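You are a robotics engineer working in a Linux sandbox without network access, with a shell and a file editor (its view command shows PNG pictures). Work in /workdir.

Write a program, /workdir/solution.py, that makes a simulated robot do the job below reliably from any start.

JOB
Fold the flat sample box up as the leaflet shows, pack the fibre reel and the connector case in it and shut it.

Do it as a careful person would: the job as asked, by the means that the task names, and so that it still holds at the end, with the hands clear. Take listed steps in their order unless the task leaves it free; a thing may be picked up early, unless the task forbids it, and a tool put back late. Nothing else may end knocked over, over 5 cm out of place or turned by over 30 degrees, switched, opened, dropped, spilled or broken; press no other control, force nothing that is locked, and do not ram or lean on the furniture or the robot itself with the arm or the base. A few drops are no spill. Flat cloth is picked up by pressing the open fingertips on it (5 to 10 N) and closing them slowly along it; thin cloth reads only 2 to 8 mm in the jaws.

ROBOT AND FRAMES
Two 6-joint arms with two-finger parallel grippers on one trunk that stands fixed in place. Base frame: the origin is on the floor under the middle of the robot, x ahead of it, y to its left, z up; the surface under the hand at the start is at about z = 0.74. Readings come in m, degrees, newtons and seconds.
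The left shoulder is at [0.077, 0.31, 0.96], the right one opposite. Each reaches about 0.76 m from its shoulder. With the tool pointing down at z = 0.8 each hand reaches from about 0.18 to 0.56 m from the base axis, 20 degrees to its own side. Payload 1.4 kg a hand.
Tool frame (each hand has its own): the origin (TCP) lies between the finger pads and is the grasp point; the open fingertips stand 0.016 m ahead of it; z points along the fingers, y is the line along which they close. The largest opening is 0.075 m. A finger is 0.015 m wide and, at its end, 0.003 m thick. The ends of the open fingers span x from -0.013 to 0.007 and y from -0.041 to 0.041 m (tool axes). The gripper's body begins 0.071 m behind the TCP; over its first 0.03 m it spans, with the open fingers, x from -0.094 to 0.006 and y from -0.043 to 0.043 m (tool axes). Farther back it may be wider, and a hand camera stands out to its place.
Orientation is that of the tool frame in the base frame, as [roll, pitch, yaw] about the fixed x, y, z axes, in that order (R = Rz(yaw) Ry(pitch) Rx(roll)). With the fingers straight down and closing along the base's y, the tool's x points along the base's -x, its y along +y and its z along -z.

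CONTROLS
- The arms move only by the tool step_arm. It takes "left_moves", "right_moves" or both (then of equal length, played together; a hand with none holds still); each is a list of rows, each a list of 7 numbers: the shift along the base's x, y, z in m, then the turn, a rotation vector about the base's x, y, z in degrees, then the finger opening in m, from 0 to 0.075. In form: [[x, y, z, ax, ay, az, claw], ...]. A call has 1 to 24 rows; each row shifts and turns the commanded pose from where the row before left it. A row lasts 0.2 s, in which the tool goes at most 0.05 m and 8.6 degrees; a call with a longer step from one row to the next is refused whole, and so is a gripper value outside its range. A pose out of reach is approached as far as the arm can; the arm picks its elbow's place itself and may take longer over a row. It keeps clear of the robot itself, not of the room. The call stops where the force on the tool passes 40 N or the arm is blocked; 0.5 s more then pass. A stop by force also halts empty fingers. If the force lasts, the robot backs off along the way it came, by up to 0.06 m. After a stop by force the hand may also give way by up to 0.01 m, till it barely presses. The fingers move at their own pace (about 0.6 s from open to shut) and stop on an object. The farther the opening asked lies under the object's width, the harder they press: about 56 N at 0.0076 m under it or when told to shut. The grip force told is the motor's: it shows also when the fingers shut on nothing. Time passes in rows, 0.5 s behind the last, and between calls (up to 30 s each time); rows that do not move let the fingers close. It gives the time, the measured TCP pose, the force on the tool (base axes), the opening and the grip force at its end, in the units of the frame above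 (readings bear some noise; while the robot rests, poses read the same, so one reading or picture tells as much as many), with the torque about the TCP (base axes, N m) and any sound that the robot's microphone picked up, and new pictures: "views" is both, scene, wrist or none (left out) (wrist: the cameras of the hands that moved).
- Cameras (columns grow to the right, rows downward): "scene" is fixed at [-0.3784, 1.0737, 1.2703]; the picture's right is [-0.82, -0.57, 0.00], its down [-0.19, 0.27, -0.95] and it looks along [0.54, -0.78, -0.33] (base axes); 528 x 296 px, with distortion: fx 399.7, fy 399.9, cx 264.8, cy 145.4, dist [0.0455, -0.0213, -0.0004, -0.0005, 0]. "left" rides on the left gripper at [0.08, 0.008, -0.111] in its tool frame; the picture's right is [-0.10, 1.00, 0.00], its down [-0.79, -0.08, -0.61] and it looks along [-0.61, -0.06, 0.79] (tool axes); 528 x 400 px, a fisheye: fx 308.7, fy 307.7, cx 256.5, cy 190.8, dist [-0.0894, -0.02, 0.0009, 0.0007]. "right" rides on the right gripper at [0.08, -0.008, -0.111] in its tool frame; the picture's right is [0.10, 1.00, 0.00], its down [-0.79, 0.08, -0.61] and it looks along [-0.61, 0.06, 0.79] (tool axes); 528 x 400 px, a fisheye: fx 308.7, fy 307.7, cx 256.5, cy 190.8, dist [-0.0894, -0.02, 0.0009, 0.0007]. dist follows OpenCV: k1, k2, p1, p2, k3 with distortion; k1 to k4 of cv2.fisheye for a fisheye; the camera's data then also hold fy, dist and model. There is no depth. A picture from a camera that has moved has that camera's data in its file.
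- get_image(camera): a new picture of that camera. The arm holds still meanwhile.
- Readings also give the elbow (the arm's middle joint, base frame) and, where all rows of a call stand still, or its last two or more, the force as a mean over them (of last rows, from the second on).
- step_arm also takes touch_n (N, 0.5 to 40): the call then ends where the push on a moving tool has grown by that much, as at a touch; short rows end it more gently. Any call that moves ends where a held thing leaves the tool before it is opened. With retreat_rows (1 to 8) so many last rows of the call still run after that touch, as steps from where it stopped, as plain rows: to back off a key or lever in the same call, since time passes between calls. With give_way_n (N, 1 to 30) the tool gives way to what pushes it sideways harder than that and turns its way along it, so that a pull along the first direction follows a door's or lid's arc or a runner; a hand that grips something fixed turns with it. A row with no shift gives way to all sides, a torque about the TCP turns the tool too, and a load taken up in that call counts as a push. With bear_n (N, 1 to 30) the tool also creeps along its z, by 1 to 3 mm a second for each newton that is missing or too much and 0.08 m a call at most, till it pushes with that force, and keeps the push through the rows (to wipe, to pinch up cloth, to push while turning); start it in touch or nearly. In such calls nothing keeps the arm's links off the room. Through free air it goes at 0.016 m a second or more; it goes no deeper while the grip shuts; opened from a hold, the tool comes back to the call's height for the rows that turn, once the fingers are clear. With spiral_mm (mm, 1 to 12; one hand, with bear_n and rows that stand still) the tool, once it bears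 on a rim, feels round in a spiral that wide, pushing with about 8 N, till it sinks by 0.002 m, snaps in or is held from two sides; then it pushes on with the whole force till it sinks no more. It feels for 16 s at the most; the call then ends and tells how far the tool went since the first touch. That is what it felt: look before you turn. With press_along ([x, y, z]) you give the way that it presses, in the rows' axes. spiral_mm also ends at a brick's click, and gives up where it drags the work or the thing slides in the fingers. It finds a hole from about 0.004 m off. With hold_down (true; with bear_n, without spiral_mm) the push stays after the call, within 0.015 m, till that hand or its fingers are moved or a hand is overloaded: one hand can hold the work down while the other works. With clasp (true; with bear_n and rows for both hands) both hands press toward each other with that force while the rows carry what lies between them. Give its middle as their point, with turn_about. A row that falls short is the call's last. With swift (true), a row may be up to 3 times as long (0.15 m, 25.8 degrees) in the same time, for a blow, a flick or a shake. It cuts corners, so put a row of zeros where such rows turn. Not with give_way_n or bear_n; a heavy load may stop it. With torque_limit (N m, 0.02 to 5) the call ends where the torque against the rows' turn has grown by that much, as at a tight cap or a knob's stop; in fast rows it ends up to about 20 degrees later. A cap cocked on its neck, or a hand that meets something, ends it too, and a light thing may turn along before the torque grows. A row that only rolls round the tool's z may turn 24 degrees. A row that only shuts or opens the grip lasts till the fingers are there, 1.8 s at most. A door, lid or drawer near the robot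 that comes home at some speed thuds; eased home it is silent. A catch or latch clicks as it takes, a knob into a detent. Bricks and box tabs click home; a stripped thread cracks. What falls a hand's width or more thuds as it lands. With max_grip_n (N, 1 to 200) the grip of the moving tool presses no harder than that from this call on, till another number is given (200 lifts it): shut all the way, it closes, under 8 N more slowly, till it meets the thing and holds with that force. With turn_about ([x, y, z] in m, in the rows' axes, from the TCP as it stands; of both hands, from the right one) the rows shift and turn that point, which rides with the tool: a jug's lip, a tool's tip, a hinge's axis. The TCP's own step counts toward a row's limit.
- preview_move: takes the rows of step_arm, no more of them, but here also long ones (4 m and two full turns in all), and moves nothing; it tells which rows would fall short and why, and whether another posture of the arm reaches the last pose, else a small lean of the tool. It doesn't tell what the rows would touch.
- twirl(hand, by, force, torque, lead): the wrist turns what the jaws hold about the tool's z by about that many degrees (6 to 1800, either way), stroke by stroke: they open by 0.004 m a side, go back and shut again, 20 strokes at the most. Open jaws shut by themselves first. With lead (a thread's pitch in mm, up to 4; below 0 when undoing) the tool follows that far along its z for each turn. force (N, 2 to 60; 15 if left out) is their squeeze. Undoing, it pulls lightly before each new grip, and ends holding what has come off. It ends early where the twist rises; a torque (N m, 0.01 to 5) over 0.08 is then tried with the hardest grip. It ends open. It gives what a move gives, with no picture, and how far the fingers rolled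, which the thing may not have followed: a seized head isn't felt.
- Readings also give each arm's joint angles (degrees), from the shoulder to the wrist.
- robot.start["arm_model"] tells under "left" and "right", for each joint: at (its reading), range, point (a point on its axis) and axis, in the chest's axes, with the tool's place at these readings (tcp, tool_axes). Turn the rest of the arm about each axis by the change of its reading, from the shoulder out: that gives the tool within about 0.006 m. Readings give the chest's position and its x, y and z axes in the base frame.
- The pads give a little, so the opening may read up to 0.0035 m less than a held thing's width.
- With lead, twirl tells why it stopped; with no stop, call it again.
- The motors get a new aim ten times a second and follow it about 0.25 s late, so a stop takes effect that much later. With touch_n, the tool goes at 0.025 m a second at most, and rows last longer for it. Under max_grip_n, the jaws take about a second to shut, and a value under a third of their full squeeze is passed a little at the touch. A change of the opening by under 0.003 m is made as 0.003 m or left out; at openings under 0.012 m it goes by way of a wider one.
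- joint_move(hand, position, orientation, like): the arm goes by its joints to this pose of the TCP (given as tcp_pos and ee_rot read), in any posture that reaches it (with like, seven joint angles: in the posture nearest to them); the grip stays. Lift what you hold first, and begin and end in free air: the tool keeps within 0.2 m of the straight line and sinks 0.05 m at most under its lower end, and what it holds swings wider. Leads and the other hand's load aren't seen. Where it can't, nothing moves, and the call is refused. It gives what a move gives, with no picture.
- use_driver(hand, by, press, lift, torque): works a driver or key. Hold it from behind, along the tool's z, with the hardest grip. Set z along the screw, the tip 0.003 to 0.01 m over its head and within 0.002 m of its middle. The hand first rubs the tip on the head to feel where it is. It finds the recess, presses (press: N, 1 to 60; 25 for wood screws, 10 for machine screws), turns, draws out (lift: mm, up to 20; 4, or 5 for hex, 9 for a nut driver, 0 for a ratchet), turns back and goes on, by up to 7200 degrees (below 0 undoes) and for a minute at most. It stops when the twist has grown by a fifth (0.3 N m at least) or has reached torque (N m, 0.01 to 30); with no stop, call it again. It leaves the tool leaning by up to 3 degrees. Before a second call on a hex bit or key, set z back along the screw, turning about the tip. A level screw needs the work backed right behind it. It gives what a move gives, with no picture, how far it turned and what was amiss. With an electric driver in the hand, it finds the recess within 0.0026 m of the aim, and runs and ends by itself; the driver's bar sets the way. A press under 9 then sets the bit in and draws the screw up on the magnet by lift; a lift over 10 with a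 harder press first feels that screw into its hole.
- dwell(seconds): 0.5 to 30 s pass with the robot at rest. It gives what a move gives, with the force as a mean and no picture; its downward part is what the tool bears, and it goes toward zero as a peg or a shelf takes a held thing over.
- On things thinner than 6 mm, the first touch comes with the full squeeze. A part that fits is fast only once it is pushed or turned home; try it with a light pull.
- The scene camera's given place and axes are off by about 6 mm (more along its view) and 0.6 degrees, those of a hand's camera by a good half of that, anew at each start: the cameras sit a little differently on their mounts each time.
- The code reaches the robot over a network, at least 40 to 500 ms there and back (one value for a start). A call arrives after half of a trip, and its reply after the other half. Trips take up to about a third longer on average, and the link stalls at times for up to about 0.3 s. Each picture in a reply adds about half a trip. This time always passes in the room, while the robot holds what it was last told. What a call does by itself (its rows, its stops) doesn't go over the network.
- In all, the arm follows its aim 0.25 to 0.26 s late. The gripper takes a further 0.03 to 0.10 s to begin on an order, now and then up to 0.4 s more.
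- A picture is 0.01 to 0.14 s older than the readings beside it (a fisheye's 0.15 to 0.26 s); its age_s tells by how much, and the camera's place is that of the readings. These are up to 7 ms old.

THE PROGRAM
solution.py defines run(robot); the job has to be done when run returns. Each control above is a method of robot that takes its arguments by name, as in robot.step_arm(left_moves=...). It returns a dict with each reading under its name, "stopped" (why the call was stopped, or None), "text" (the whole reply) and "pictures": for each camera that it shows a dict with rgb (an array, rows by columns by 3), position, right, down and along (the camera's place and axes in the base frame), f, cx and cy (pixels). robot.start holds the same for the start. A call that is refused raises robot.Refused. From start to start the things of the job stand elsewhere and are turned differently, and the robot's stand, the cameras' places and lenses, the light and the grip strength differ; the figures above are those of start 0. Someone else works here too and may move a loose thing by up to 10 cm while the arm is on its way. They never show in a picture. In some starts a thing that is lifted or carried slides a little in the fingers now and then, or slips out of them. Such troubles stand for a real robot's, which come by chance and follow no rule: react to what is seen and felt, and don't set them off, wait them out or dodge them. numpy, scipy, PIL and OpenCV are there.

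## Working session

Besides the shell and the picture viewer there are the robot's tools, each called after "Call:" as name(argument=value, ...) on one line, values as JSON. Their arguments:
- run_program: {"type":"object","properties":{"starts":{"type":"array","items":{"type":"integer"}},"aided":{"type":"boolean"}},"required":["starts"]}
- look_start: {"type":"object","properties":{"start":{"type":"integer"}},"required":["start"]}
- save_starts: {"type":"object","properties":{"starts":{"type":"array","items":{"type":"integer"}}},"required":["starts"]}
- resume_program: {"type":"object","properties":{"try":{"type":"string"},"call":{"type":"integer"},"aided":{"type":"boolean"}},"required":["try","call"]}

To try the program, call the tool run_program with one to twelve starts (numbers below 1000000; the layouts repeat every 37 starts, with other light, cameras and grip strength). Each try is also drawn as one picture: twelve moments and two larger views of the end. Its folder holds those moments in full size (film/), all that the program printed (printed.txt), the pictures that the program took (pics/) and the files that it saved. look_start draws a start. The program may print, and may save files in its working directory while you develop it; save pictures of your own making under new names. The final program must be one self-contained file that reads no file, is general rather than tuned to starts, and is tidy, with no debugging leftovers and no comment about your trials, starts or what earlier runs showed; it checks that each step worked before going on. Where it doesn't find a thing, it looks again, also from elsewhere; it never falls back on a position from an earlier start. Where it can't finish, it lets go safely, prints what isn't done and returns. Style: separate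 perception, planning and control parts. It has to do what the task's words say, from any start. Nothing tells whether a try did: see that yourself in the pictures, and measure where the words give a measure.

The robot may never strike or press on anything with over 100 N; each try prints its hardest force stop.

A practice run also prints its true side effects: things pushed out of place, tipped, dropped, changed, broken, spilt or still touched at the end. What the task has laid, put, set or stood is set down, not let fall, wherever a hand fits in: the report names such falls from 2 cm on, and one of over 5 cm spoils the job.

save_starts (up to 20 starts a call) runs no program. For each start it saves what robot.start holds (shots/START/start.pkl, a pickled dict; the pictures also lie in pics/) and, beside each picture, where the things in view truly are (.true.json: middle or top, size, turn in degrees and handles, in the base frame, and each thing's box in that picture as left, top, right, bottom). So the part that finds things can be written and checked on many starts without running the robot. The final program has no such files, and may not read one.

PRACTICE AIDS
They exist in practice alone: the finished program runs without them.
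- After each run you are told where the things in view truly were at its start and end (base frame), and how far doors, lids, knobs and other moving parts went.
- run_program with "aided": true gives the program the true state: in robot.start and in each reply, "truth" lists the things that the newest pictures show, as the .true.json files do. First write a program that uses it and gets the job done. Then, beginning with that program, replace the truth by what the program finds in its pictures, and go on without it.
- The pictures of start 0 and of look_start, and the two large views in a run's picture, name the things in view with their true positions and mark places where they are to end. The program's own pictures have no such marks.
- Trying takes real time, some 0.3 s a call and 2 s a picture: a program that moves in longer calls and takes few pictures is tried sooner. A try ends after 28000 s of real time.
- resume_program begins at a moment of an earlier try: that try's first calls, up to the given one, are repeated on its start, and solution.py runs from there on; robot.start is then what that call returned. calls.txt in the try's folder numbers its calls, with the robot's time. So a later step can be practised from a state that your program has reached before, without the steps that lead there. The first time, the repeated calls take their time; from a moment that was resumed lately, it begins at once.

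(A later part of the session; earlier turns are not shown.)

```bash
cd /workdir; cat src/64_steps.py src/70_act.py src/80_job.py
```

```text
CREASE_MOMENT = 0.73    # N m for each metre of crease
GOOD = 0.012            # worth of a plan that needs no bettering

# kind of panel: reach from crease to edge, length of crease, places along it, places of the holding hand
FOLDS = {
    "side": (0.043, 0.146, (-0.045, 0, 0.045), (0.06, 0.085), (-0.045, 0, 0.045)),
    "wing": (0.035, 0.132, (-0.012, 0.015, 0.04), (0.055, 0.08), (-0.04, 0, 0.04)),
    "flap": (0.035, 0.157, (-0.045, 0, 0.045), (0.055, 0.07), (-0.045, 0, 0.045)),
    "front": (0.0915, 0.174, (-0.015, 0.015), (0.06, 0.085), (-0.03, 0, 0.03)),
    "lid": (0.178, 0.164, (-0.04, 0, 0.04), (0.02,), (-0.04, 0, 0.04)),
    "front ear": (0.056, 0.038, (-0.005,), (0.11, 0.135), (-0.05, 0.05)),
    "back": (0.221, 0.173, (-0.04, 0, 0.04), (0.03, 0.06), (-0.03, 0, 0.03)),
}


def kind(name):
    return name[0] if isinstance(name, tuple) else name


class Plan:
    """A stroke of one hand, with the hold that the other hand keeps meanwhile."""

    def __init__(self, worth=-1.0, stroke=None, hold=None):
        self.worth, self.stroke, self.hold = worth, stroke, hold


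class Tactics:
    """Plans the steps of the folding: which hand does what, and where the box has to lie for it."""

    def __init__(self, planner):
        self.planner = planner

    def together(self, box, strokes, touched, spots, press, slack, present=None):
        """The best stroke and hold, by either hand; `slack` is how far aside the hold may be."""
        planner, best = self.planner, Plan()
        spots = [spot for spot in spots if spot[0] > planner.room.edge + 0.02]

        def cost(stroke, hold):
            return 0.3 * max(0, abs(apply(inv(stroke.crease), hold.spot)[1]) - slack)

        for hand in HANDS:
            firsts = planner.ranked(hand, strokes(hand), box, touched)[:8]
            if firsts and 1.3 * firsts[0][0] > best.worth and firsts[0][0] > -0.02 and spots:
                seconds = planner.ranked(other(hand), Hold.options(other(hand), spots, press), box)[:30]
                if present and present.hand != hand:
                    seconds += [(worth + 0.004, *rest) for worth, *rest in planner.ranked(other(hand), [present], box)]
                best = max(best, Plan(*planner.best_pair(firsts, seconds, cost)), key=lambda plan: plan.worth)
        return best

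    def level_stroke(self, way, box, name, touched, slack, present, spots=None, press=15.0, **details):
        length, width, alongs, levers, asides = FOLDS[kind(name)]
        creases = [box.crease(name, along) for along in alongs]
        creases = [c for c in creases if way is not Prise or apply(c, (-length, 0, 0))[0] > self.planner.room.edge + 0.02]
        spots = spots or [apply(box.crease(name, aside), (lever, 0, CARD / 2)) for lever in levers for aside in asides]

        def strokes(hand):
            return [option for crease in creases
                    for option in way.options(hand, crease, length, CREASE_MOMENT * width, **details)]

        return self.together(box, strokes, touched, spots, press, slack, present)

    def prise(self, box, name, present=None):
        touched = {"front": ["front", "rim", "inner"], "back": ["back", "lid", "flap"], "lid": ["lid", "flap"]}.get(name, [name])
        return self.level_stroke(Prise, box, name, touched, 0.015, present, press=12 if len(touched) > 1 else 15)

    def sweep(self, box, name, present=None):
        touched = [name] + [child for child, panel in PANELS.items() if panel[0] == name]
        return self.level_stroke(Sweep, box, name, touched, 0.09, present)

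    def roll(self, box, name, present=None):
        spots = [box.point(x, y) for x in (-0.035, 0, 0.035) for y in (0.03, 0.05)]
        touched = ["front", "rim", "inner", ("front ear", 1), ("front ear", -1)]
        return self.level_stroke(Roll, box, name, touched, 0.06, present, spots, 12)

    def raise_lid(self, box, name, present=None):
        spots = [box.point(x, y) for x in (-0.035, 0, 0.035) for y in (-0.03, 0)]
        return self.level_stroke(Close, box, name, ["back", "lid", "flap"], 0.09, present, spots, 10,
                                 span=(box.angle("back") + box.angle("lid") + 8, 120))

    def tuck(self, box, name, present=None):
        crease = box.folded({("side", name[1]): 90}).crease(name, -0.012 * name[1])
        spots = [box.point(x, y) for x in (-0.04, 0.04) for y in (-0.145, -0.04, 0.04, 0.16, 0.23)]
        return self.together(box, lambda hand: Tuck.options(hand, crease, 0.04, CREASE_MOMENT * 0.038),
                             [name, ("side", name[1])], spots, 9, 1.0, present)

    def worth(self, box, steps, enough):
        """The worth of the poorest of some steps (planning method, panel), if it is above `enough`."""
        least = 1.0
        for method, name in steps:
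            least = min(least, method(box, name).worth)
            if least <= enough:
                break
        return least

    def room_for(self, box):
        """How far the box keeps from the leaflet, the robot, the items and from falling off the table."""
        planner = self.planner
        corners = box.corners()
        points = np.c_[corners, np.zeros(len(corners))]
        gaps = [planner.room.leaflet_gap(points), gap_to_block(points, *BODY_BLOCKS[1]),
                box.middle()[0] - planner.room.edge - 0.03, planner.room.end - corners[:, 1].max() + 0.1]
        high = points[points[:, 2] > TABLE_Z + 0.03]
        gaps += [gap_to_block(high, BODY_BLOCKS[0][0] - 0.03 * UP, BODY_BLOCKS[0][1])] if len(high) else []
        return min(gaps + [item.gap_to_outline(corners) for item in planner.items.values()])

    def way_to(self, box, pose):
        """Poses of the box on its way to another pose."""
        middle = frame(apply(inv(box.pose), box.middle()) * (1, 1, 0))
        count = int(max(norm(pose[:3, 3] - box.pose[:3, 3]) / 0.02,
                        np.degrees(abs(wrap(heading(pose) - heading(box.pose)))) / 5)) + 2
        return [blend(box.pose @ middle, pose @ middle, t) @ inv(middle) for t in np.linspace(0, 1, count)]

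    def mover(self, box, pose):
        """The best way to bring the box to a pose: by a standing wall if there is one, else by dragging."""
        planner, poses = self.planner, self.way_to(box, pose)
        walls = [name for name in (("side", 1), ("side", -1), "front") if 65 < box.angle(name) < 110]
        if "front" in walls and box.angle("rim") + box.angle("inner") < 160:
            walls.remove("front")
        clear = min(self.room_for(box.at(on_way)) for on_way in poses)
        if clear < min(0.012, self.room_for(box) - 0.003):
            return -1.0, None
        ranking = []
        for hand in HANDS:
            if walls:
                options = [option for wall in walls for option in Carry.options(hand, box, wall, poses)]
            else:
                spots = [box.point(0, y) for y in (0.05, 0, 0.14)]
                spots = [spot for spot in spots if min(spot[0], spot[0] + pose[0, 3] - box.pose[0, 3]) > planner.room.edge + 0.02]
                options = Drag.options(hand, spots, pose[:3, 3] - box.pose[:3, 3])
            ranking += planner.ranked(hand, options, Box(box.pose))[:1]
        return max(ranking, key=lambda entry: entry[0], default=(-1.0, None))[:2]

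    def place_for(self, box, steps, focus):
        """Where the box should lie for some steps, as the move that brings it there (None to stay)."""
        best = (self.worth(box, steps, -1) + 0.002 + min(0, self.room_for(box) - 0.01), None)
        yaw = heading(box.pose)
        yaws = [np.pi * round(yaw / np.pi) + np.radians(off) for off in (0, 25, -25)] if box.raised else [yaw]
        poses = [on_table(x, y, yaw) @ frame((-focus[0], -focus[1], 0))
                 for yaw in yaws for x in np.arange(0.29, 0.5, 0.03) for y in (-0.12, -0.05, 0.02, 0.09, 0.16, 0.23)]

        def effort(pose):
            x, y, _ = apply(pose, (*focus, 0))
            return (0.01 * norm(pose[:3, 3] - box.pose[:3, 3]) + 0.02 * np.hypot(x - 0.38, 0.5 * (y - 0.02))
                    + 0.005 * abs(np.sin(heading(pose))))

        for pose in sorted(poses, key=effort):
            if best[0] > GOOD - effort(pose):
                break
            room = self.room_for(box.at(pose))
            if room > 0.012:
                loss = effort(pose) + 0.3 * max(0, 0.03 - room)
                worth = self.worth(box.at(pose), steps, best[0] + loss) - loss
                if worth > best[0]:
                    ease, move = self.mover(box, pose)
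                    if min(worth, ease + 0.004) > best[0]:
                        best = (min(worth, ease + 0.004), move)
        return best


# ---------------------------------------------------------------------------
# Control: the moves of the job
# ---------------------------------------------------------------------------

class Worker:
    """Carries out what the planner has chosen."""

    def __init__(self, rig, planner):
        self.rig, self.planner = rig, planner
        self.hold = None

    def go(self, hand, goal):
        """Through free air to a goal; the other hand makes way if it has to."""
        rig = self.rig
        end = rig.joints(hand, goal.pose)
        width = rig.servos[hand].width if goal.width is None else goal.width
        way, lack = self.planner.route(hand, end, width)
        if lack > 0.006 and self.hold is None and not self.rests(other(hand)):
            self.retire(other(hand))
            way, lack = self.planner.route(hand, end, width)
        if lack > 0.025:
            raise Trouble(f"the {hand} hand has no free way")
        rig.play({hand: rig.swing(hand, way, width)})
        rig.servos[hand].learn()

    def rests(self, hand):
        return norm(self.rig.aim(hand)[:3, 3] - rest_pose(hand)[:3, 3]) < 0.02

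    def retire(self, hand):
        if self.hold and self.hold.hand == hand:
            self.let_go()
        if not self.rests(hand):
            way, _ = self.planner.route(hand, self.rig.joints(hand, rest_pose(hand)), self.rig.servos[hand].width)
            self.rig.play({hand: self.rig.swing(hand, way, self.rig.servos[hand].width)})

    def make_way(self, option):
        """Send the other hand off if it stands where an option is to be carried out."""
        reach = self.planner.reach(option.hand, option.keys())
        if reach.balls is not None and reach.leeway_to(self.planner.parked(other(option.hand))) < 0.012:
            self.retire(other(option.hand))

    def press(self, hold):
        if hold is self.hold:
            return
        self.let_go()
        self.make_way(hold)
        self.go(hold.hand, hold.goal(0.06))
        self.rig.move(hold.hand, hold.goal(0.008), hold.goal(), hold.pressing())
        self.hold = hold

    def let_go(self):
        if self.hold:
            hold, self.hold = self.hold, None
            hold.spot = np.r_[apply(self.rig.tool(hold.hand), hold.corner)[:2], hold.spot[2]]
            self.rig.move(hold.hand, hold.goal(), hold.goal(0.065), step=0.012)

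    def follow(self, hand, goals, met=0.7, **options):
        """One goal a row, while the holding hand meets a share of the force."""
        tracks = {hand: goals}
        if self.hold:
            tracks[self.hold.hand] = [self.hold.pressing(met * goal.wrench[:3]) for goal in goals]
        return self.rig.play({name: [(self.rig.joints(name, goal.pose), goal.width, goal.wrench) for goal in track]
                              for name, track in tracks.items()}, **options)

    def rise(self, hand, height=0.06):
        self.rig.move(hand, Goal(frame(height * UP) @ self.rig.aim(hand)), step=0.012)

    def above(self, goal, height):
        return Goal(frame(height * UP) @ goal.pose, goal.width)

    def drag(self, drag):
        self.press(drag)
        self.hold = None
        rows = int(norm(drag.shift) / 0.006) + 2
        self.follow(drag.hand, [drag.sliding(share) for share in np.r_[np.linspace(0, 1, rows), 1, 1]])
        self.hold = drag
        self.let_go()

    def carry(self, carry):
        rig, hand, first, last = self.rig, carry.hand, carry.poses[0], carry.poses[-1]
        self.let_go()
        self.make_way(carry)
        self.go(hand, carry.goal(first, 0.05, 0.03))
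        rig.move(hand, carry.goal(first, 0, 0.03))
        rig.settle(hand)
        thickness = rig.grasp(hand, 20)
        if thickness > 0.001:
            rig.move(hand, *[carry.goal(pose, 0.003) for pose in carry.poses], carry.goal(last), degrees=2.5)
            rig.settle(hand, 0.002, 1)
        rig.grip(hand, 0.03)
        self.rise(hand, 0.055)

    def prise(self, stroke):
        """Lift a flat panel far enough for it to stay ajar. Returns the angle that it reached.

        The tips land beside the edge and push toward it while they are slowly relieved. So only the
        wrist yields, and they are still on the table when they meet the edge."""
        rig, hand, grip = self.rig, stroke.hand, stroke.grip()
        short = np.array([-0.007, 0])
        beside = stroke.tip(0) + short
        self.go(hand, stroke.goal(beside + (-0.003, 0.05)))
        rig.move(hand, stroke.goal(beside + (-0.001, 0.011)))
        rig.settle(hand, 0.003)
        rig.move(hand, stroke.goal(beside), stroke.goal(beside - (0, 0.001), (0, -4)), step=0.003)
        landed = stroke.tip_of(rig.tool(hand))
        push = min(grip, 10)
        self.follow(hand, [stroke.goal(beside - (0, 0.001), (share * push, -4)) for share in (0.4, 0.7, 1)]
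                    + [stroke.goal(beside + (0, 0.0006 * row - 0.001), (push, 0.6 * row - 4)) for row in range(6)], 0.6)
        shift = np.array([stroke.tip_of(rig.tool(hand))[0], landed[1] + 0.001]) - stroke.tip(0)
        self.note("land", 1000 * (landed - stroke.tip(0)), 1000 * (stroke.tip_of(rig.tool(hand)) - stroke.tip(0)))
        aim, reached, best, level = 0.11 / stroke.length, 0, 0, shift * (1, 0)
        for _ in range(14 if abs(shift[0]) < 0.014 else 0):
            aims = np.minimum(aim + np.array([1, 2, 3]) * min(2.2, 0.17 / stroke.length), reached + 14)
            aim = aims[-1]
            squeeze = np.interp(reached, (20, 35), (grip, 0.75 * grip))
            self.follow(hand, [stroke.goal(level + stroke.tip(angle),
                                           stroke.force(reached + 3, squeeze, 1.4 * min(1, angle / 18)))
                               for angle in aims], 0.6)
            x, z = stroke.tip_of(rig.tool(hand)) - shift - stroke.offset()
            reached = np.degrees(np.arctan2(z, -x) + CARD / 2 / stroke.length)
            self.note("prise", aim, reached, 1000 * (np.hypot(x, z) - stroke.length))
            if np.hypot(x, z) < 0.8 * stroke.length or reached > aim + 20:
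                break
            best = max(best, reached)
            if reached > stroke.top() - 2:
                break
        self.follow(hand, [stroke.goal(level + stroke.tip(best), stroke.force(best, grip / 2, 0.7)),
                           stroke.goal(level + stroke.tip(0.8 * best) + (-0.002, 0.002)),
                           stroke.goal(level + stroke.tip(0.6 * best) + (-0.007, 0.005)),
                           stroke.goal(level + stroke.tip(0.6 * best) + (-0.011, 0.012))])
        self.rise(hand, 0.045)
        return best

    def note(self, *what):
        pass

    def sweep(self, stroke, start, end):
        """Lay a panel that stands ajar over to the angle `end`, and let it spring back."""
        rig, hand = self.rig, stroke.hand
        low = -CARD / 2 + stroke.ahead((0, -1)) + 0.001
        depth = next((d for d in (0.009, 0.0075, 0.006) if stroke.tip(start, d)[1] > low), 0.005)
        under = stroke.tip(start - 3, depth)
        under[1] = max(under[1], low)
        self.go(hand, stroke.goal((under[0] - 0.016, stroke.length + 0.025)))
        rig.move(hand, stroke.goal(under - (0.013, 0)))
        rig.settle(hand)
        rig.move(hand, stroke.goal(under), step=0.004)
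        angles = np.r_[np.arange(start, end - 12, 5.5), end - np.array([9, 6, 3.5, 1.5, 0, 0])]
        self.follow(hand, [stroke.pushing(angle, depth, min(1, (angle - start + 3) / 15)) for angle in angles])
        aim = end
        for _ in range(3):
            reached = stroke.angle_of(stroke.tip_of(rig.tool(hand)), end)
            self.note("sweep", aim, reached, 1000 * (norm(stroke.tip_of(rig.tool(hand))) - stroke.length))
            if reached > end - 1.2:
                break
            aim += min(0.8 * (end - reached), 8)
            self.follow(hand, [stroke.pushing(aim, depth)] * 2)
        angles = np.linspace(aim, 70, 11)[1:]
        self.follow(hand, [stroke.pushing(angle, depth, max(0, (angle - 100) / 90)) for angle in angles])
        self.rise(hand, 0.045)
        return reached

    def tuck(self, stroke, start, end):
        """Lead an ear from its angle round to the angle `end`, and let it spring back."""
        rig, hand = self.rig, stroke.hand
        ready = stroke.pushing(start - 16, 0)
        self.go(hand, self.above(ready, 0.055))
        rig.move(hand, ready)
        rig.settle(hand)
        angles = np.r_[np.arange(start - 10, end - 12, 6), end - np.array([9, 6, 3.5, 1.5, 0, 0])]
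        self.follow(hand, [stroke.pushing(angle, np.clip((angle - start) / 15, 0, 1)) for angle in angles])
        aim = end
        for _ in range(3):
            reached = stroke.angle_of(stroke.tip_of(rig.tool(hand)), end)
            self.note("tuck", aim, reached, 1000 * (norm(stroke.tip_of(rig.tool(hand))) - stroke.length))
            if reached > end - 1.5:
                break
            aim += min(0.8 * (end - reached), 8)
            self.follow(hand, [stroke.pushing(aim)] * 2)
        self.follow(hand, [stroke.pushing(angle, 0) for angle in np.linspace(aim, 62, 12)[1:]])
        self.rise(hand, 0.055)
        return reached

    def roll(self, stroke, start):
        """Raise the front wall, roll the inner wall over the ears and squeeze it home."""
        rig, hand = self.rig, stroke.hand
        ready = stroke.pushing(start, 0)
        ready.pose = frame(-0.014 * stroke.crease[:3, 0]) @ ready.pose
        self.go(hand, self.above(ready, 0.05))
        rig.move(hand, ready)
        rig.settle(hand)
        rig.move(hand, stroke.pushing(start, 0), step=0.005)
        for angles in (np.arange(start, 90, 3.5), np.arange(90, 180, 6), np.arange(180, 271, 5)):
            self.follow(hand, [stroke.pushing(angle, min(1, (angle - start + 2) / 10)) for angle in angles],
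                        max_grip_n=20)
            self.note("roll", angles[-1], 1000 * rig.width(hand))
        thickness = rig.grasp(hand, 25)
        self.note("roll", 1000 * thickness)
        rig.grip(hand, 0.022)
        self.rise(hand, 0.055)

    def close(self, stroke, wall):
        """Push the lid, which leans back on the back wall, through the stroke's span of angles."""
        rig, hand = self.rig, stroke.hand
        start, end = stroke.span
        ready = stroke.pushing(start, 0, wall)
        ready.pose = frame(-0.016 * stroke.crease[:3, 0]) @ ready.pose
        self.go(hand, self.above(ready, 0.045))
        rig.move(hand, ready)
        rig.settle(hand)
        rig.move(hand, stroke.pushing(start, 0, wall), step=0.005)
        angles = np.r_[np.arange(start, end, 2.5), end]
        for first in range(0, len(angles), 12):
            self.follow(hand, [stroke.pushing(angle, min(1, (angle - start + 2) / 12),
                                              min(wall + 0.85 * (angle - start), 90))
                               for angle in angles[first:first + 12]])
            self.note("close", angles[first:first + 12][-1])


# ---------------------------------------------------------------------------
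# The job
# ---------------------------------------------------------------------------

class Job:
    def __init__(self, rig, room, box):
        self.rig = rig
        self.planner = Planner(rig, room, box)
        self.tactics = Tactics(self.planner)
        self.worker = Worker(rig, self.planner)

    @property
    def box(self):
        return self.planner.box

    def expect(self, folds):
        self.planner.box = self.box.folded(folds)

    def position(self, steps, focus):
        """Move the box until it lies well for some steps."""
        for _ in range(3):
            worth, move = self.tactics.place_for(self.box, steps, focus)
            self.worker.note("position", 1000 * worth, move)
            if move is None:
                return
            if isinstance(move, Carry):
                self.worker.carry(move)
                self.planner.box = self.box.at(move.poses[-1])
            else:
                self.worker.drag(move)
                self.planner.box = self.box.at(frame(move.shift) @ self.box.pose)
            self.observe()
            if self.tactics.worth(self.box, steps, worth - 0.004) > worth - 0.004:
                return

    def ready(self, method, name):
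        """Plan a stroke and put the holding hand in place."""
        plan = method(self.box, name, self.worker.hold)
        self.worker.note("plan", name, 1000 * plan.worth, plan.stroke, plan.hold)
        if plan.worth < -0.03:
            raise Trouble(f"the hands cannot get at the {kind(name)}")
        self.worker.press(plan.hold)
        return plan.stroke

    def ajar(self, name, least):
        for _ in range(4):
            if self.box.angle(name) >= least:
                return
            reached = self.worker.prise(self.ready(self.tactics.prise, name))
            self.expect({name: max(0, 0.55 * reached - 4)})
            self.observe(name)
        if self.box.angle(name) < least:
            raise Trouble(f"the {kind(name)} cannot be lifted")

    def fold_over(self, name, focus, low, high, end):
        """Crease a panel until it comes to rest between two angles."""
        self.position([(self.tactics.prise, name), (self.tactics.sweep, name)], focus)
        self.ajar(name, 12)
        for _ in range(3):
            self.worker.sweep(self.ready(self.tactics.sweep, name), self.box.angle(name), end)
            self.expect({name: (low + high) / 2})
            self.observe(name)
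            if self.box.angle(name) >= low:
                break
            end = min(174, end + ((low + high) / 2 - self.box.angle(name)) / 0.85)

    def tuck_ear(self, name, low, high, end):
        self.position([(self.tactics.tuck, name)], (name[1] * 0.06, -0.07 if name[0] == "front ear" else 0.07))
        for _ in range(3):
            self.worker.tuck(self.ready(self.tactics.tuck, name), self.box.angle(name), end)
            self.expect({name: (low + high) / 2})
            self.observe(name)
            if self.box.angle(name) >= low:
                break
            end = min(174, end + ((low + high) / 2 - self.box.angle(name)) / 0.85)

    def roll_front(self):
        self.position([(self.tactics.prise, "front"), (self.tactics.roll, "front")], (0, -0.06))
        self.ajar("front", 9)
        self.worker.roll(self.ready(self.tactics.roll, "front"), self.box.angle("front") + 0.5 * self.box.angle("rim"))
        self.expect({"front": 90, "rim": 90, "inner": 90})
        self.observe("front")

    def raise_back(self):
        self.position([(self.tactics.prise, "back"), (self.tactics.raise_lid, "back")], (0, 0.12))
        self.ajar("back", 5)
        stroke = self.ready(self.tactics.raise_lid, "back")
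        stroke.span = (self.box.angle("back") + self.box.angle("lid"), stroke.span[1])
        self.worker.close(stroke, self.box.angle("back"))

    def transfer(self, name, targets):
        item = self.planner.items[name]
        ranking = []
        for hand in HANDS:
            grasps = [Transfer(hand, item, grasp, item.pose, cost) for grasp, cost in Transfer.grasps(item)]
            grasps = [entry[1] for entry in self.planner.ranked(hand, grasps, None, [name])[:8] if entry[0] > -0.02]
            options = [Transfer(hand, item, each.grasp, target, each.cost + cost)
                       for each in grasps for target, cost in targets]
            ranking += self.planner.ranked(hand, options, None, [name])[:1]
        worth, move, _ = max(ranking, key=lambda entry: entry[0])
        self.worker.note("transfer", name, 1000 * worth, move.hand, move.target[:3, 3])
        rig, hand = self.rig, move.hand
        self.worker.let_go()
        self.worker.make_way(move)
        self.worker.go(hand, move.goal(item.pose, OPEN, 0.05))
        rig.move(hand, move.goal(item.pose, OPEN))
        rig.settle(hand)
        rig.grasp(hand, 15)
        height = 0.012 if move.target[2, 3] < TABLE_Z + 0.001 else 0.062
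        rig.move(hand, move.goal(item.pose, 0, height), move.goal(move.target, 0, height),
                 move.goal(move.target, 0, 0.006), step=0.012, degrees=4)
        rig.settle(hand)
        rig.move(hand, move.goal(move.target, 0, -0.001), step=0.003)
        rig.grip(hand, move.loose)
        self.worker.rise(hand, 0.06)
        item.pose = move.target
```

```bash
cd /workdir; cat dev/dj.py dev/exp_e2e.py dev/h.py dev/study2.py; cat src/10_arm.py | head -60
```

```text
"""dev job: truth-based observation, logging, checkpoints"""
from h import *
import h as H, sol
TN={'front':'front wall','rim':'wall top','inner':'inner wall','back':'back wall','lid':'lid','flap':'lid flap'}
for s,w in((-1,'left'),(1,'right')):
    TN['side',s]=w+' side';TN['front ear',s]=w+' front ear';TN['back ear',s]=w+' back ear';TN['wing',s]=w+' lid wing'
def tfolds(): return {k:H.SPY.truth['flat sample box '+v]['now'] for k,v in TN.items() if 'flat sample box '+v in H.SPY.truth}
def tpose():
    T=H.SPY.truth;b=T['flat sample box'];F=H.SPY.fresh;num=0j
    for n,ax in(('front wall',-1),('back wall',1),('left side',1j),('right side',-1j)):
        t=F.get('flat sample box '+n)
        if t:
            d=np.array(t['pivot'])-b['centre'];num+=complex(d[0],d[1])/(ax*1j)+.12*complex(*t['axis'][:2])/ax
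    return on_table(*b['centre'][:2],np.angle(num))
def titem(n):
    t=H.SPY.truth[{'reel':'fibre reel','case':'connector case'}[n]];return frame((*t['centre'][:2],t['foot_top_z'][0]),rz(t['yaw']))
def fmt(x):
    if isinstance(x,(float,np.floating)): return f'{x:.0f}'
    if isinstance(x,np.ndarray) and abs(x).max()>1.5: return str(x.round(1))
    if isinstance(x,Stroke): return f'{type(x).__name__}:{x.hand[0]}({x.camera},{x.tilt},{x.lean})@{x.crease[:2,3].round(2)}'
    if isinstance(x,Hold): return f'{type(x).__name__}:{x.hand[0]}@{x.spot[:2].round(2)}z{x.rotation[:2,2].round(1)}'
    if isinstance(x,Carry): return f'Carry:{x.hand[0]}->{x.poses[-1][:2,3].round(2)},{np.degrees(heading(x.poses[-1])):.0f}'
    return str(x)
WATCH=[]
def note(self,*w):
    f=tfolds();e='='+'+'.join(f'{f[n]:.0f}' for n in WATCH) if w[0] in('prise','sweep','tuck','roll','close') else ''
    print(*(map(fmt,w[1:]) if e else ['\n'+w[0],*map(fmt,w[1:])]),end=e+' | ',sep=',' if e else ' ',flush=True)
Worker.note=note
def watch(*n): WATCH[:]=n
def state(l=''):
    f=tfolds();B=tpose();print(f'\n[{H.SPY.n}] {l}',*[f"{SHORT[TN[k]]}={v:.0f}" for k,v in f.items() if abs(v)>.6],B[:2,3].round(3),f'{np.degrees(heading(B)):.1f}','tilt',H.SPY.truth['flat sample box']['tilt'],end=' ',flush=True)
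class TrueJob(Job):
    pics=True
    def observe(s,name=None):
        if s.pics: snap()
        s.planner.box=Box(s.off@tpose(),tfolds());state('obs')
        for n,i in s.planner.items.items(): i.pose=s.off@titem(n)
def calib(rig):
    P={k:Picture(v) for k,v in rig.robot.start['pictures'].items()};cal=rig.calibration
    tr=lambda h,T:rig.play({h:rig.swing(h,[rig.joints(h,T)],OPEN)})
    for h in HANDS: cal.mounts[h]=find_camera_mount([P[h]],inv(read_pose(rig.reading,h))@P[h].told)
    b,sc=search_blank(list(P.values()));cal.new_place(b);tr('right',rest_pose('right'))
    for h,s in(('left',1),('right',-1)):
        for (x,y,z),c,l,r in [((.36,.10,.93),150,-10,0),((.36,.06,.85),110,0,0),((.33,-.04,.83),170,10,20),((.40,.0,.85),80,-10,-15),((.30,.1,.82),120,20,-20)]:
            T=frame((x,y*s+.03,z),stance(c*s,l,r*s))
            if joint_room(rig.model(h).joints(T))<4: continue
            tr(h,T);rig.settle(h);p=rig.look(h);f=fit_blank(p,search_blank([p],cal.place())[0])
            if f is None: print(h,'nofit');continue
            cal.add(h,rig.servos[h].q,*f);w=cal.solve()
        tr(h,rest_pose(h))
def steps(robot,make,todo,upto=None):
    spy,job,label=begin(robot)
    try:
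        if job is None: job=make(spy);ck(job,'start');label='start'
        names=['start']+[n for n,_ in todo]
        for n,f in todo[names.index(label):]:
            f(job);print();ck(job,n)
            if n==upto: break
    except BaseException: traceback.print_exc(limit=-3,file=sys.stdout)
    finally: finish()
import sys; sys.path.insert(0,'/workdir/dev')
from dj import *
UPTO='side-1'
def make(spy):
    rig=Rig(spy);spy.rig=rig;calib(rig);snap()
    job=TrueJob(rig,Room(.19,.5,on_table(.619,.13,np.radians(-8))),Box(rig.calibration.place()));job.off=rig.calibration.place()@inv(tpose())
    job.planner.items={n:Item(n,job.off@titem(n)) for n in('reel','case')};return job
def park(j):
    j.transfer('case',[(on_table(.45,-.43,a),0) for a in(0,1.57,3.14,-1.57)]);j.transfer('reel',[(on_table(.33,-.43,a),0) for a in np.arange(0,6,.5)]);j.observe()
def W(n,f): return lambda j:(watch(*n),f(j))
todo=[('park',park)]
for s in(1,-1): todo+=[(f'side{s}',W([('side',s)],lambda j,s=s:j.fold_over(('side',s),(s*.06,0),84,91,158)))]
for e in('front ear','back ear'):
  for s in(1,-1): todo+=[(f'{e[0]}ear{s}',W([(e,s),('side',s)],lambda j,s=s,e=e:j.tuck_ear((e,s),84,92,160)))]
def run(robot): steps(robot,make,todo,UPTO)
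import sys,os,glob,pickle,time,traceback
import numpy as np
import sol
from sol import *
np.set_printoptions(suppress=True,linewidth=200,precision=4)
SHORT={'left side':'sL','right side':'sR','left front ear':'feL','right front ear':'feR','left back ear':'beL','right back ear':'beR','front wall':'fr','wall top':'rim','inner wall':'in','back wall':'bk','lid':'lid','lid flap':'flap','left lid wing':'wL','right lid wing':'wR'}
class Spy:
    def __init__(s,robot): s.r=robot;s.start=robot.start;s.Refused=robot.Refused;s.n=0;s.log=[];s.last=robot.start;s.truth={};s.note(robot.start)
    def note(s,r):
        s.fresh={t['name']:t for t in r.get('truth',[])};s.truth.update(s.fresh)
    nbad=0
    def bad(s,r):
        print('  !!',s.n,r.get('stopped'),[l[:5]+l[58:220] for l in r['text'].split('\n') if 'out of reach' in l]);s.nbad+=1
        if s.nbad>s.maxbad: raise SystemExit('too many')
    maxbad=6
    def __getattr__(s,name):
        def call(**kw):
            r=getattr(s.r,name)(**kw);s.n+=1;s.note(r)
            if 'left_tcp_pos' in r and name!='preview_move': s.last=r
            rig=getattr(s,'__dict__').get('rig')
            s.log.append((s.n,name,kw,{k:v for k,v in r.items() if k!='pictures' or True},{h:(v.aim.copy(),v.q.copy(),rig.model(h).errors.copy(),v.play.copy()) for h,v in rig.servos.items()} if rig else None))
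            if r.get('stopped') or ('out of reach' in r.get('text','') and name!='preview_move'): s.bad(r)
            for k in r:
                if 'sound' in k or 'heard' in k: print('  ~~',s.n,k,r[k])
            return r
        return call
SPY=None
def st(label=''):
    T=SPY.fresh;o=[f"{SHORT[n[16:]]}={t['now']:.0f}" for n,t in sorted(T.items()) if n[16:] in SHORT and abs(t['now'])>.6]
    b=T.get('flat sample box')
    print(f'[{SPY.n}] {label}:',' '.join(o),'|',(b['centre'],b['yaw'],b['tilt']) if b else '',flush=True)
def truebox():
    import common;return common.boxpose(SPY.fresh if 'flat sample box' in SPY.fresh else SPY.truth)
def ck(obj,label):
    rig=obj if isinstance(obj,Rig) else obj.rig
    r=rig.robot;rig.robot=None
    pickle.dump((SPY.n,SPY.last['time_s'],SPY.last['left_tcp_pos'],SPY.last['right_tcp_pos'],obj,SPY.truth),open(f'ck_{label}.pkl','wb'));rig.robot=r
    print(f'CK {label} call {SPY.n}',flush=True)
def begin(robot):
    global SPY
    SPY=Spy(robot)
    if robot.start['time_s']==0: return SPY,None,None
    for f in sorted(glob.glob('/workdir/runs/*/ck_*.pkl'),reverse=True):
        try: n,t,l,r,obj,T=pickle.load(open(f,'rb'))
        except Exception: continue
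        if 'left_tcp_pos' in robot.start and abs(t-robot.start['time_s'])<3 and np.allclose(l,robot.start['left_tcp_pos'],atol=3e-4) and np.allclose(r,robot.start['right_tcp_pos'],atol=3e-4):
            SPY.n=n;SPY.truth={**T,**SPY.truth};rig=obj if isinstance(obj,Rig) else obj.rig;rig.robot=SPY;SPY.rig=rig
            print('resumed',f[14:]);return SPY,obj,os.path.basename(f)[3:-4]
    raise SystemExit('no checkpoint')
def finish(): pickle.dump(SPY.log,open('log.pkl','wb'))
def snap(*cams):
    for c in cams or('scene',): SPY.get_image(camera=c)
from sol import *
import time,sys
np.set_printoptions(suppress=True,linewidth=200,precision=3)
class FakeRig:
    m={h:ArmModel(h) for h in HANDS}
    def model(s,h): return s.m[h]
def desc(p): return '-' if p.stroke is None else f"{p.worth*1000:.0f}:{p.stroke.hand[0]}({p.stroke.camera},{p.stroke.tilt},{p.stroke.lean})"
def dry(box,room):
    P=Planner(FakeRig(),room,box);T=Tactics(P)
    seq=[([(T.prise,('side',s)),(T.sweep,('side',s))],(s*.06,0),{('side',s):88}) for s in((1,-1) if box.pose[0,0]>0 else (-1,1))]
    for e,y in(('front ear',-.07),('back ear',.07)): seq+=[([(T.tuck,(e,s))],(s*.06,y),{(e,s):88}) for s in(1,-1)]
    seq+=[([(T.prise,'front'),(T.roll,'front')],(0,-.06),{'front':90,'rim':90,'inner':90})]
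    seq+=[([(T.prise,('wing',s)),(T.sweep,('wing',s))],(s*.06,.2),{('wing',s):100}) for s in(1,-1)]
    seq+=[([(T.prise,'flap'),(T.sweep,'flap')],(0,.24),{'flap':100}),([(T.prise,'back'),(T.raise_lid,'back')],(0,.12),{'back':45,'lid':8})]
    for steps,focus,f in seq:
        t=time.time();w,m=T.place_for(P.box,steps,focus)
        if m is not None: P.box=P.box.at(m.poses[-1] if isinstance(m,Carry) else frame(m.shift)@P.box.pose)
        print(steps[0][1],f'{w*1000:.0f}',(type(m).__name__,m.hand[0]) if m else 'stay',P.box.pose[:2,3],round(np.degrees(heading(P.box.pose))),*[desc(a(P.box,n)) for a,n in steps],f'{time.time()-t:.1f}s',flush=True)
        P.box=P.box.folded(f)
if __name__=='__main__':
    dry(Box(on_table(.43,.07,-.05)),Room(.19,.5,on_table(.619,.13,np.radians(-8))))
# ---------------------------------------------------------------------------
# Model of the arm (given for the left one; the right one is its mirror image)
# ---------------------------------------------------------------------------

JOINT_AXES = np.array([[0, 0, -1], [0, 1, 0], [0, 1, 0], [0, 1, 0], [-1, 0, 0], [0, 1, 0]], float)
JOINT_POINTS = np.array([[0.06, 0.3, 0.92], [0.08, 0.3, 0.96], [0.08, 0.3, 1.224],
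                         [0.02, 0.3, 1.469], [0.02, 0.3, 1.543], [0.02, 0.3, 1.543]])
JOINT_RANGES = np.radians([[-148, 173], [-88, 118], [2, 175], [-88, 88], [2, 178], [-118, 118]])
TOOL_AT_ZERO = frame((0.064, 0.1337, 1.543), rx(90))
MIRROR = np.diag([1.0, -1.0, 1.0, 1.0])
JOINT_STIFFNESS = np.array([80.0, 80, 80, 10, 10, 10])
GEAR_PLAY = np.radians([0.25, 0.1, 0.04, 0.12, 0.2, 0.25])
TIP = 0.016
OPEN = 0.075


def sided(hand, pose):
    return pose if hand == "left" else MIRROR @ pose @ MIRROR


def link_motions(q):
    motions, motion = [], np.eye(4)
    for point, axis, angle in zip(JOINT_POINTS, JOINT_AXES, q):
        motion = motion @ hinge(point, axis, angle)
        motions.append(motion)
    return motions


def forward(hand, q):
    return sided(hand, link_motions(q)[-1] @ TOOL_AT_ZERO)


def jacobian(hand, q):
    """Shift of the TCP and turn of the tool for each joint, as a 6x6 matrix."""
    motions = link_motions(q)
    tcp = (motions[-1] @ TOOL_AT_ZERO)[:3, 3]
    columns = []
    for motion, point, axis in zip(motions, JOINT_POINTS, JOINT_AXES):
        axis = motion[:3, :3] @ axis
        columns.append(np.r_[np.cross(axis, tcp - apply(motion, point)), axis])
    return (np.array(columns) * ((1,) * 6 if hand == "left" else (1, -1, 1, -1, 1, -1))).T


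def inverse(hand, pose):
    """Joint angles for a tool pose, or None if it is too far away."""
    pose = sided(hand, pose)
    x, _, z, tcp = pose[:3].T
    wrist = tcp - 0.044 * x - 0.1663 * z - (0.06, 0.3, 0.96)
    azimuth = np.arctan2(wrist[1], wrist[0])
    out = np.array([np.cos(azimuth), np.sin(azimuth), 0])
    pitch = np.arctan2(z @ out, z[2]) % (2 * np.pi)
    reach, height = wrist @ out - 0.02 - 0.074 * np.sin(pitch), wrist[2] - 0.074 * np.cos(pitch)
    upper, fore = 0.264, np.hypot(0.06, 0.245)
    cosine = (reach ** 2 + height ** 2 - upper ** 2 - fore ** 2) / (2 * upper * fore)
    if abs(cosine) > 1:
        return None
    bend = np.arccos(cosine)
    shoulder = np.arctan2(reach, height) - np.arctan2(fore * np.sin(bend), upper + fore * cosine)
    elbow = bend + np.arctan2(0.06, 0.245)
    swing = np.arccos(np.clip(z[0] * out[1] - z[1] * out[0], -1, 1))
```

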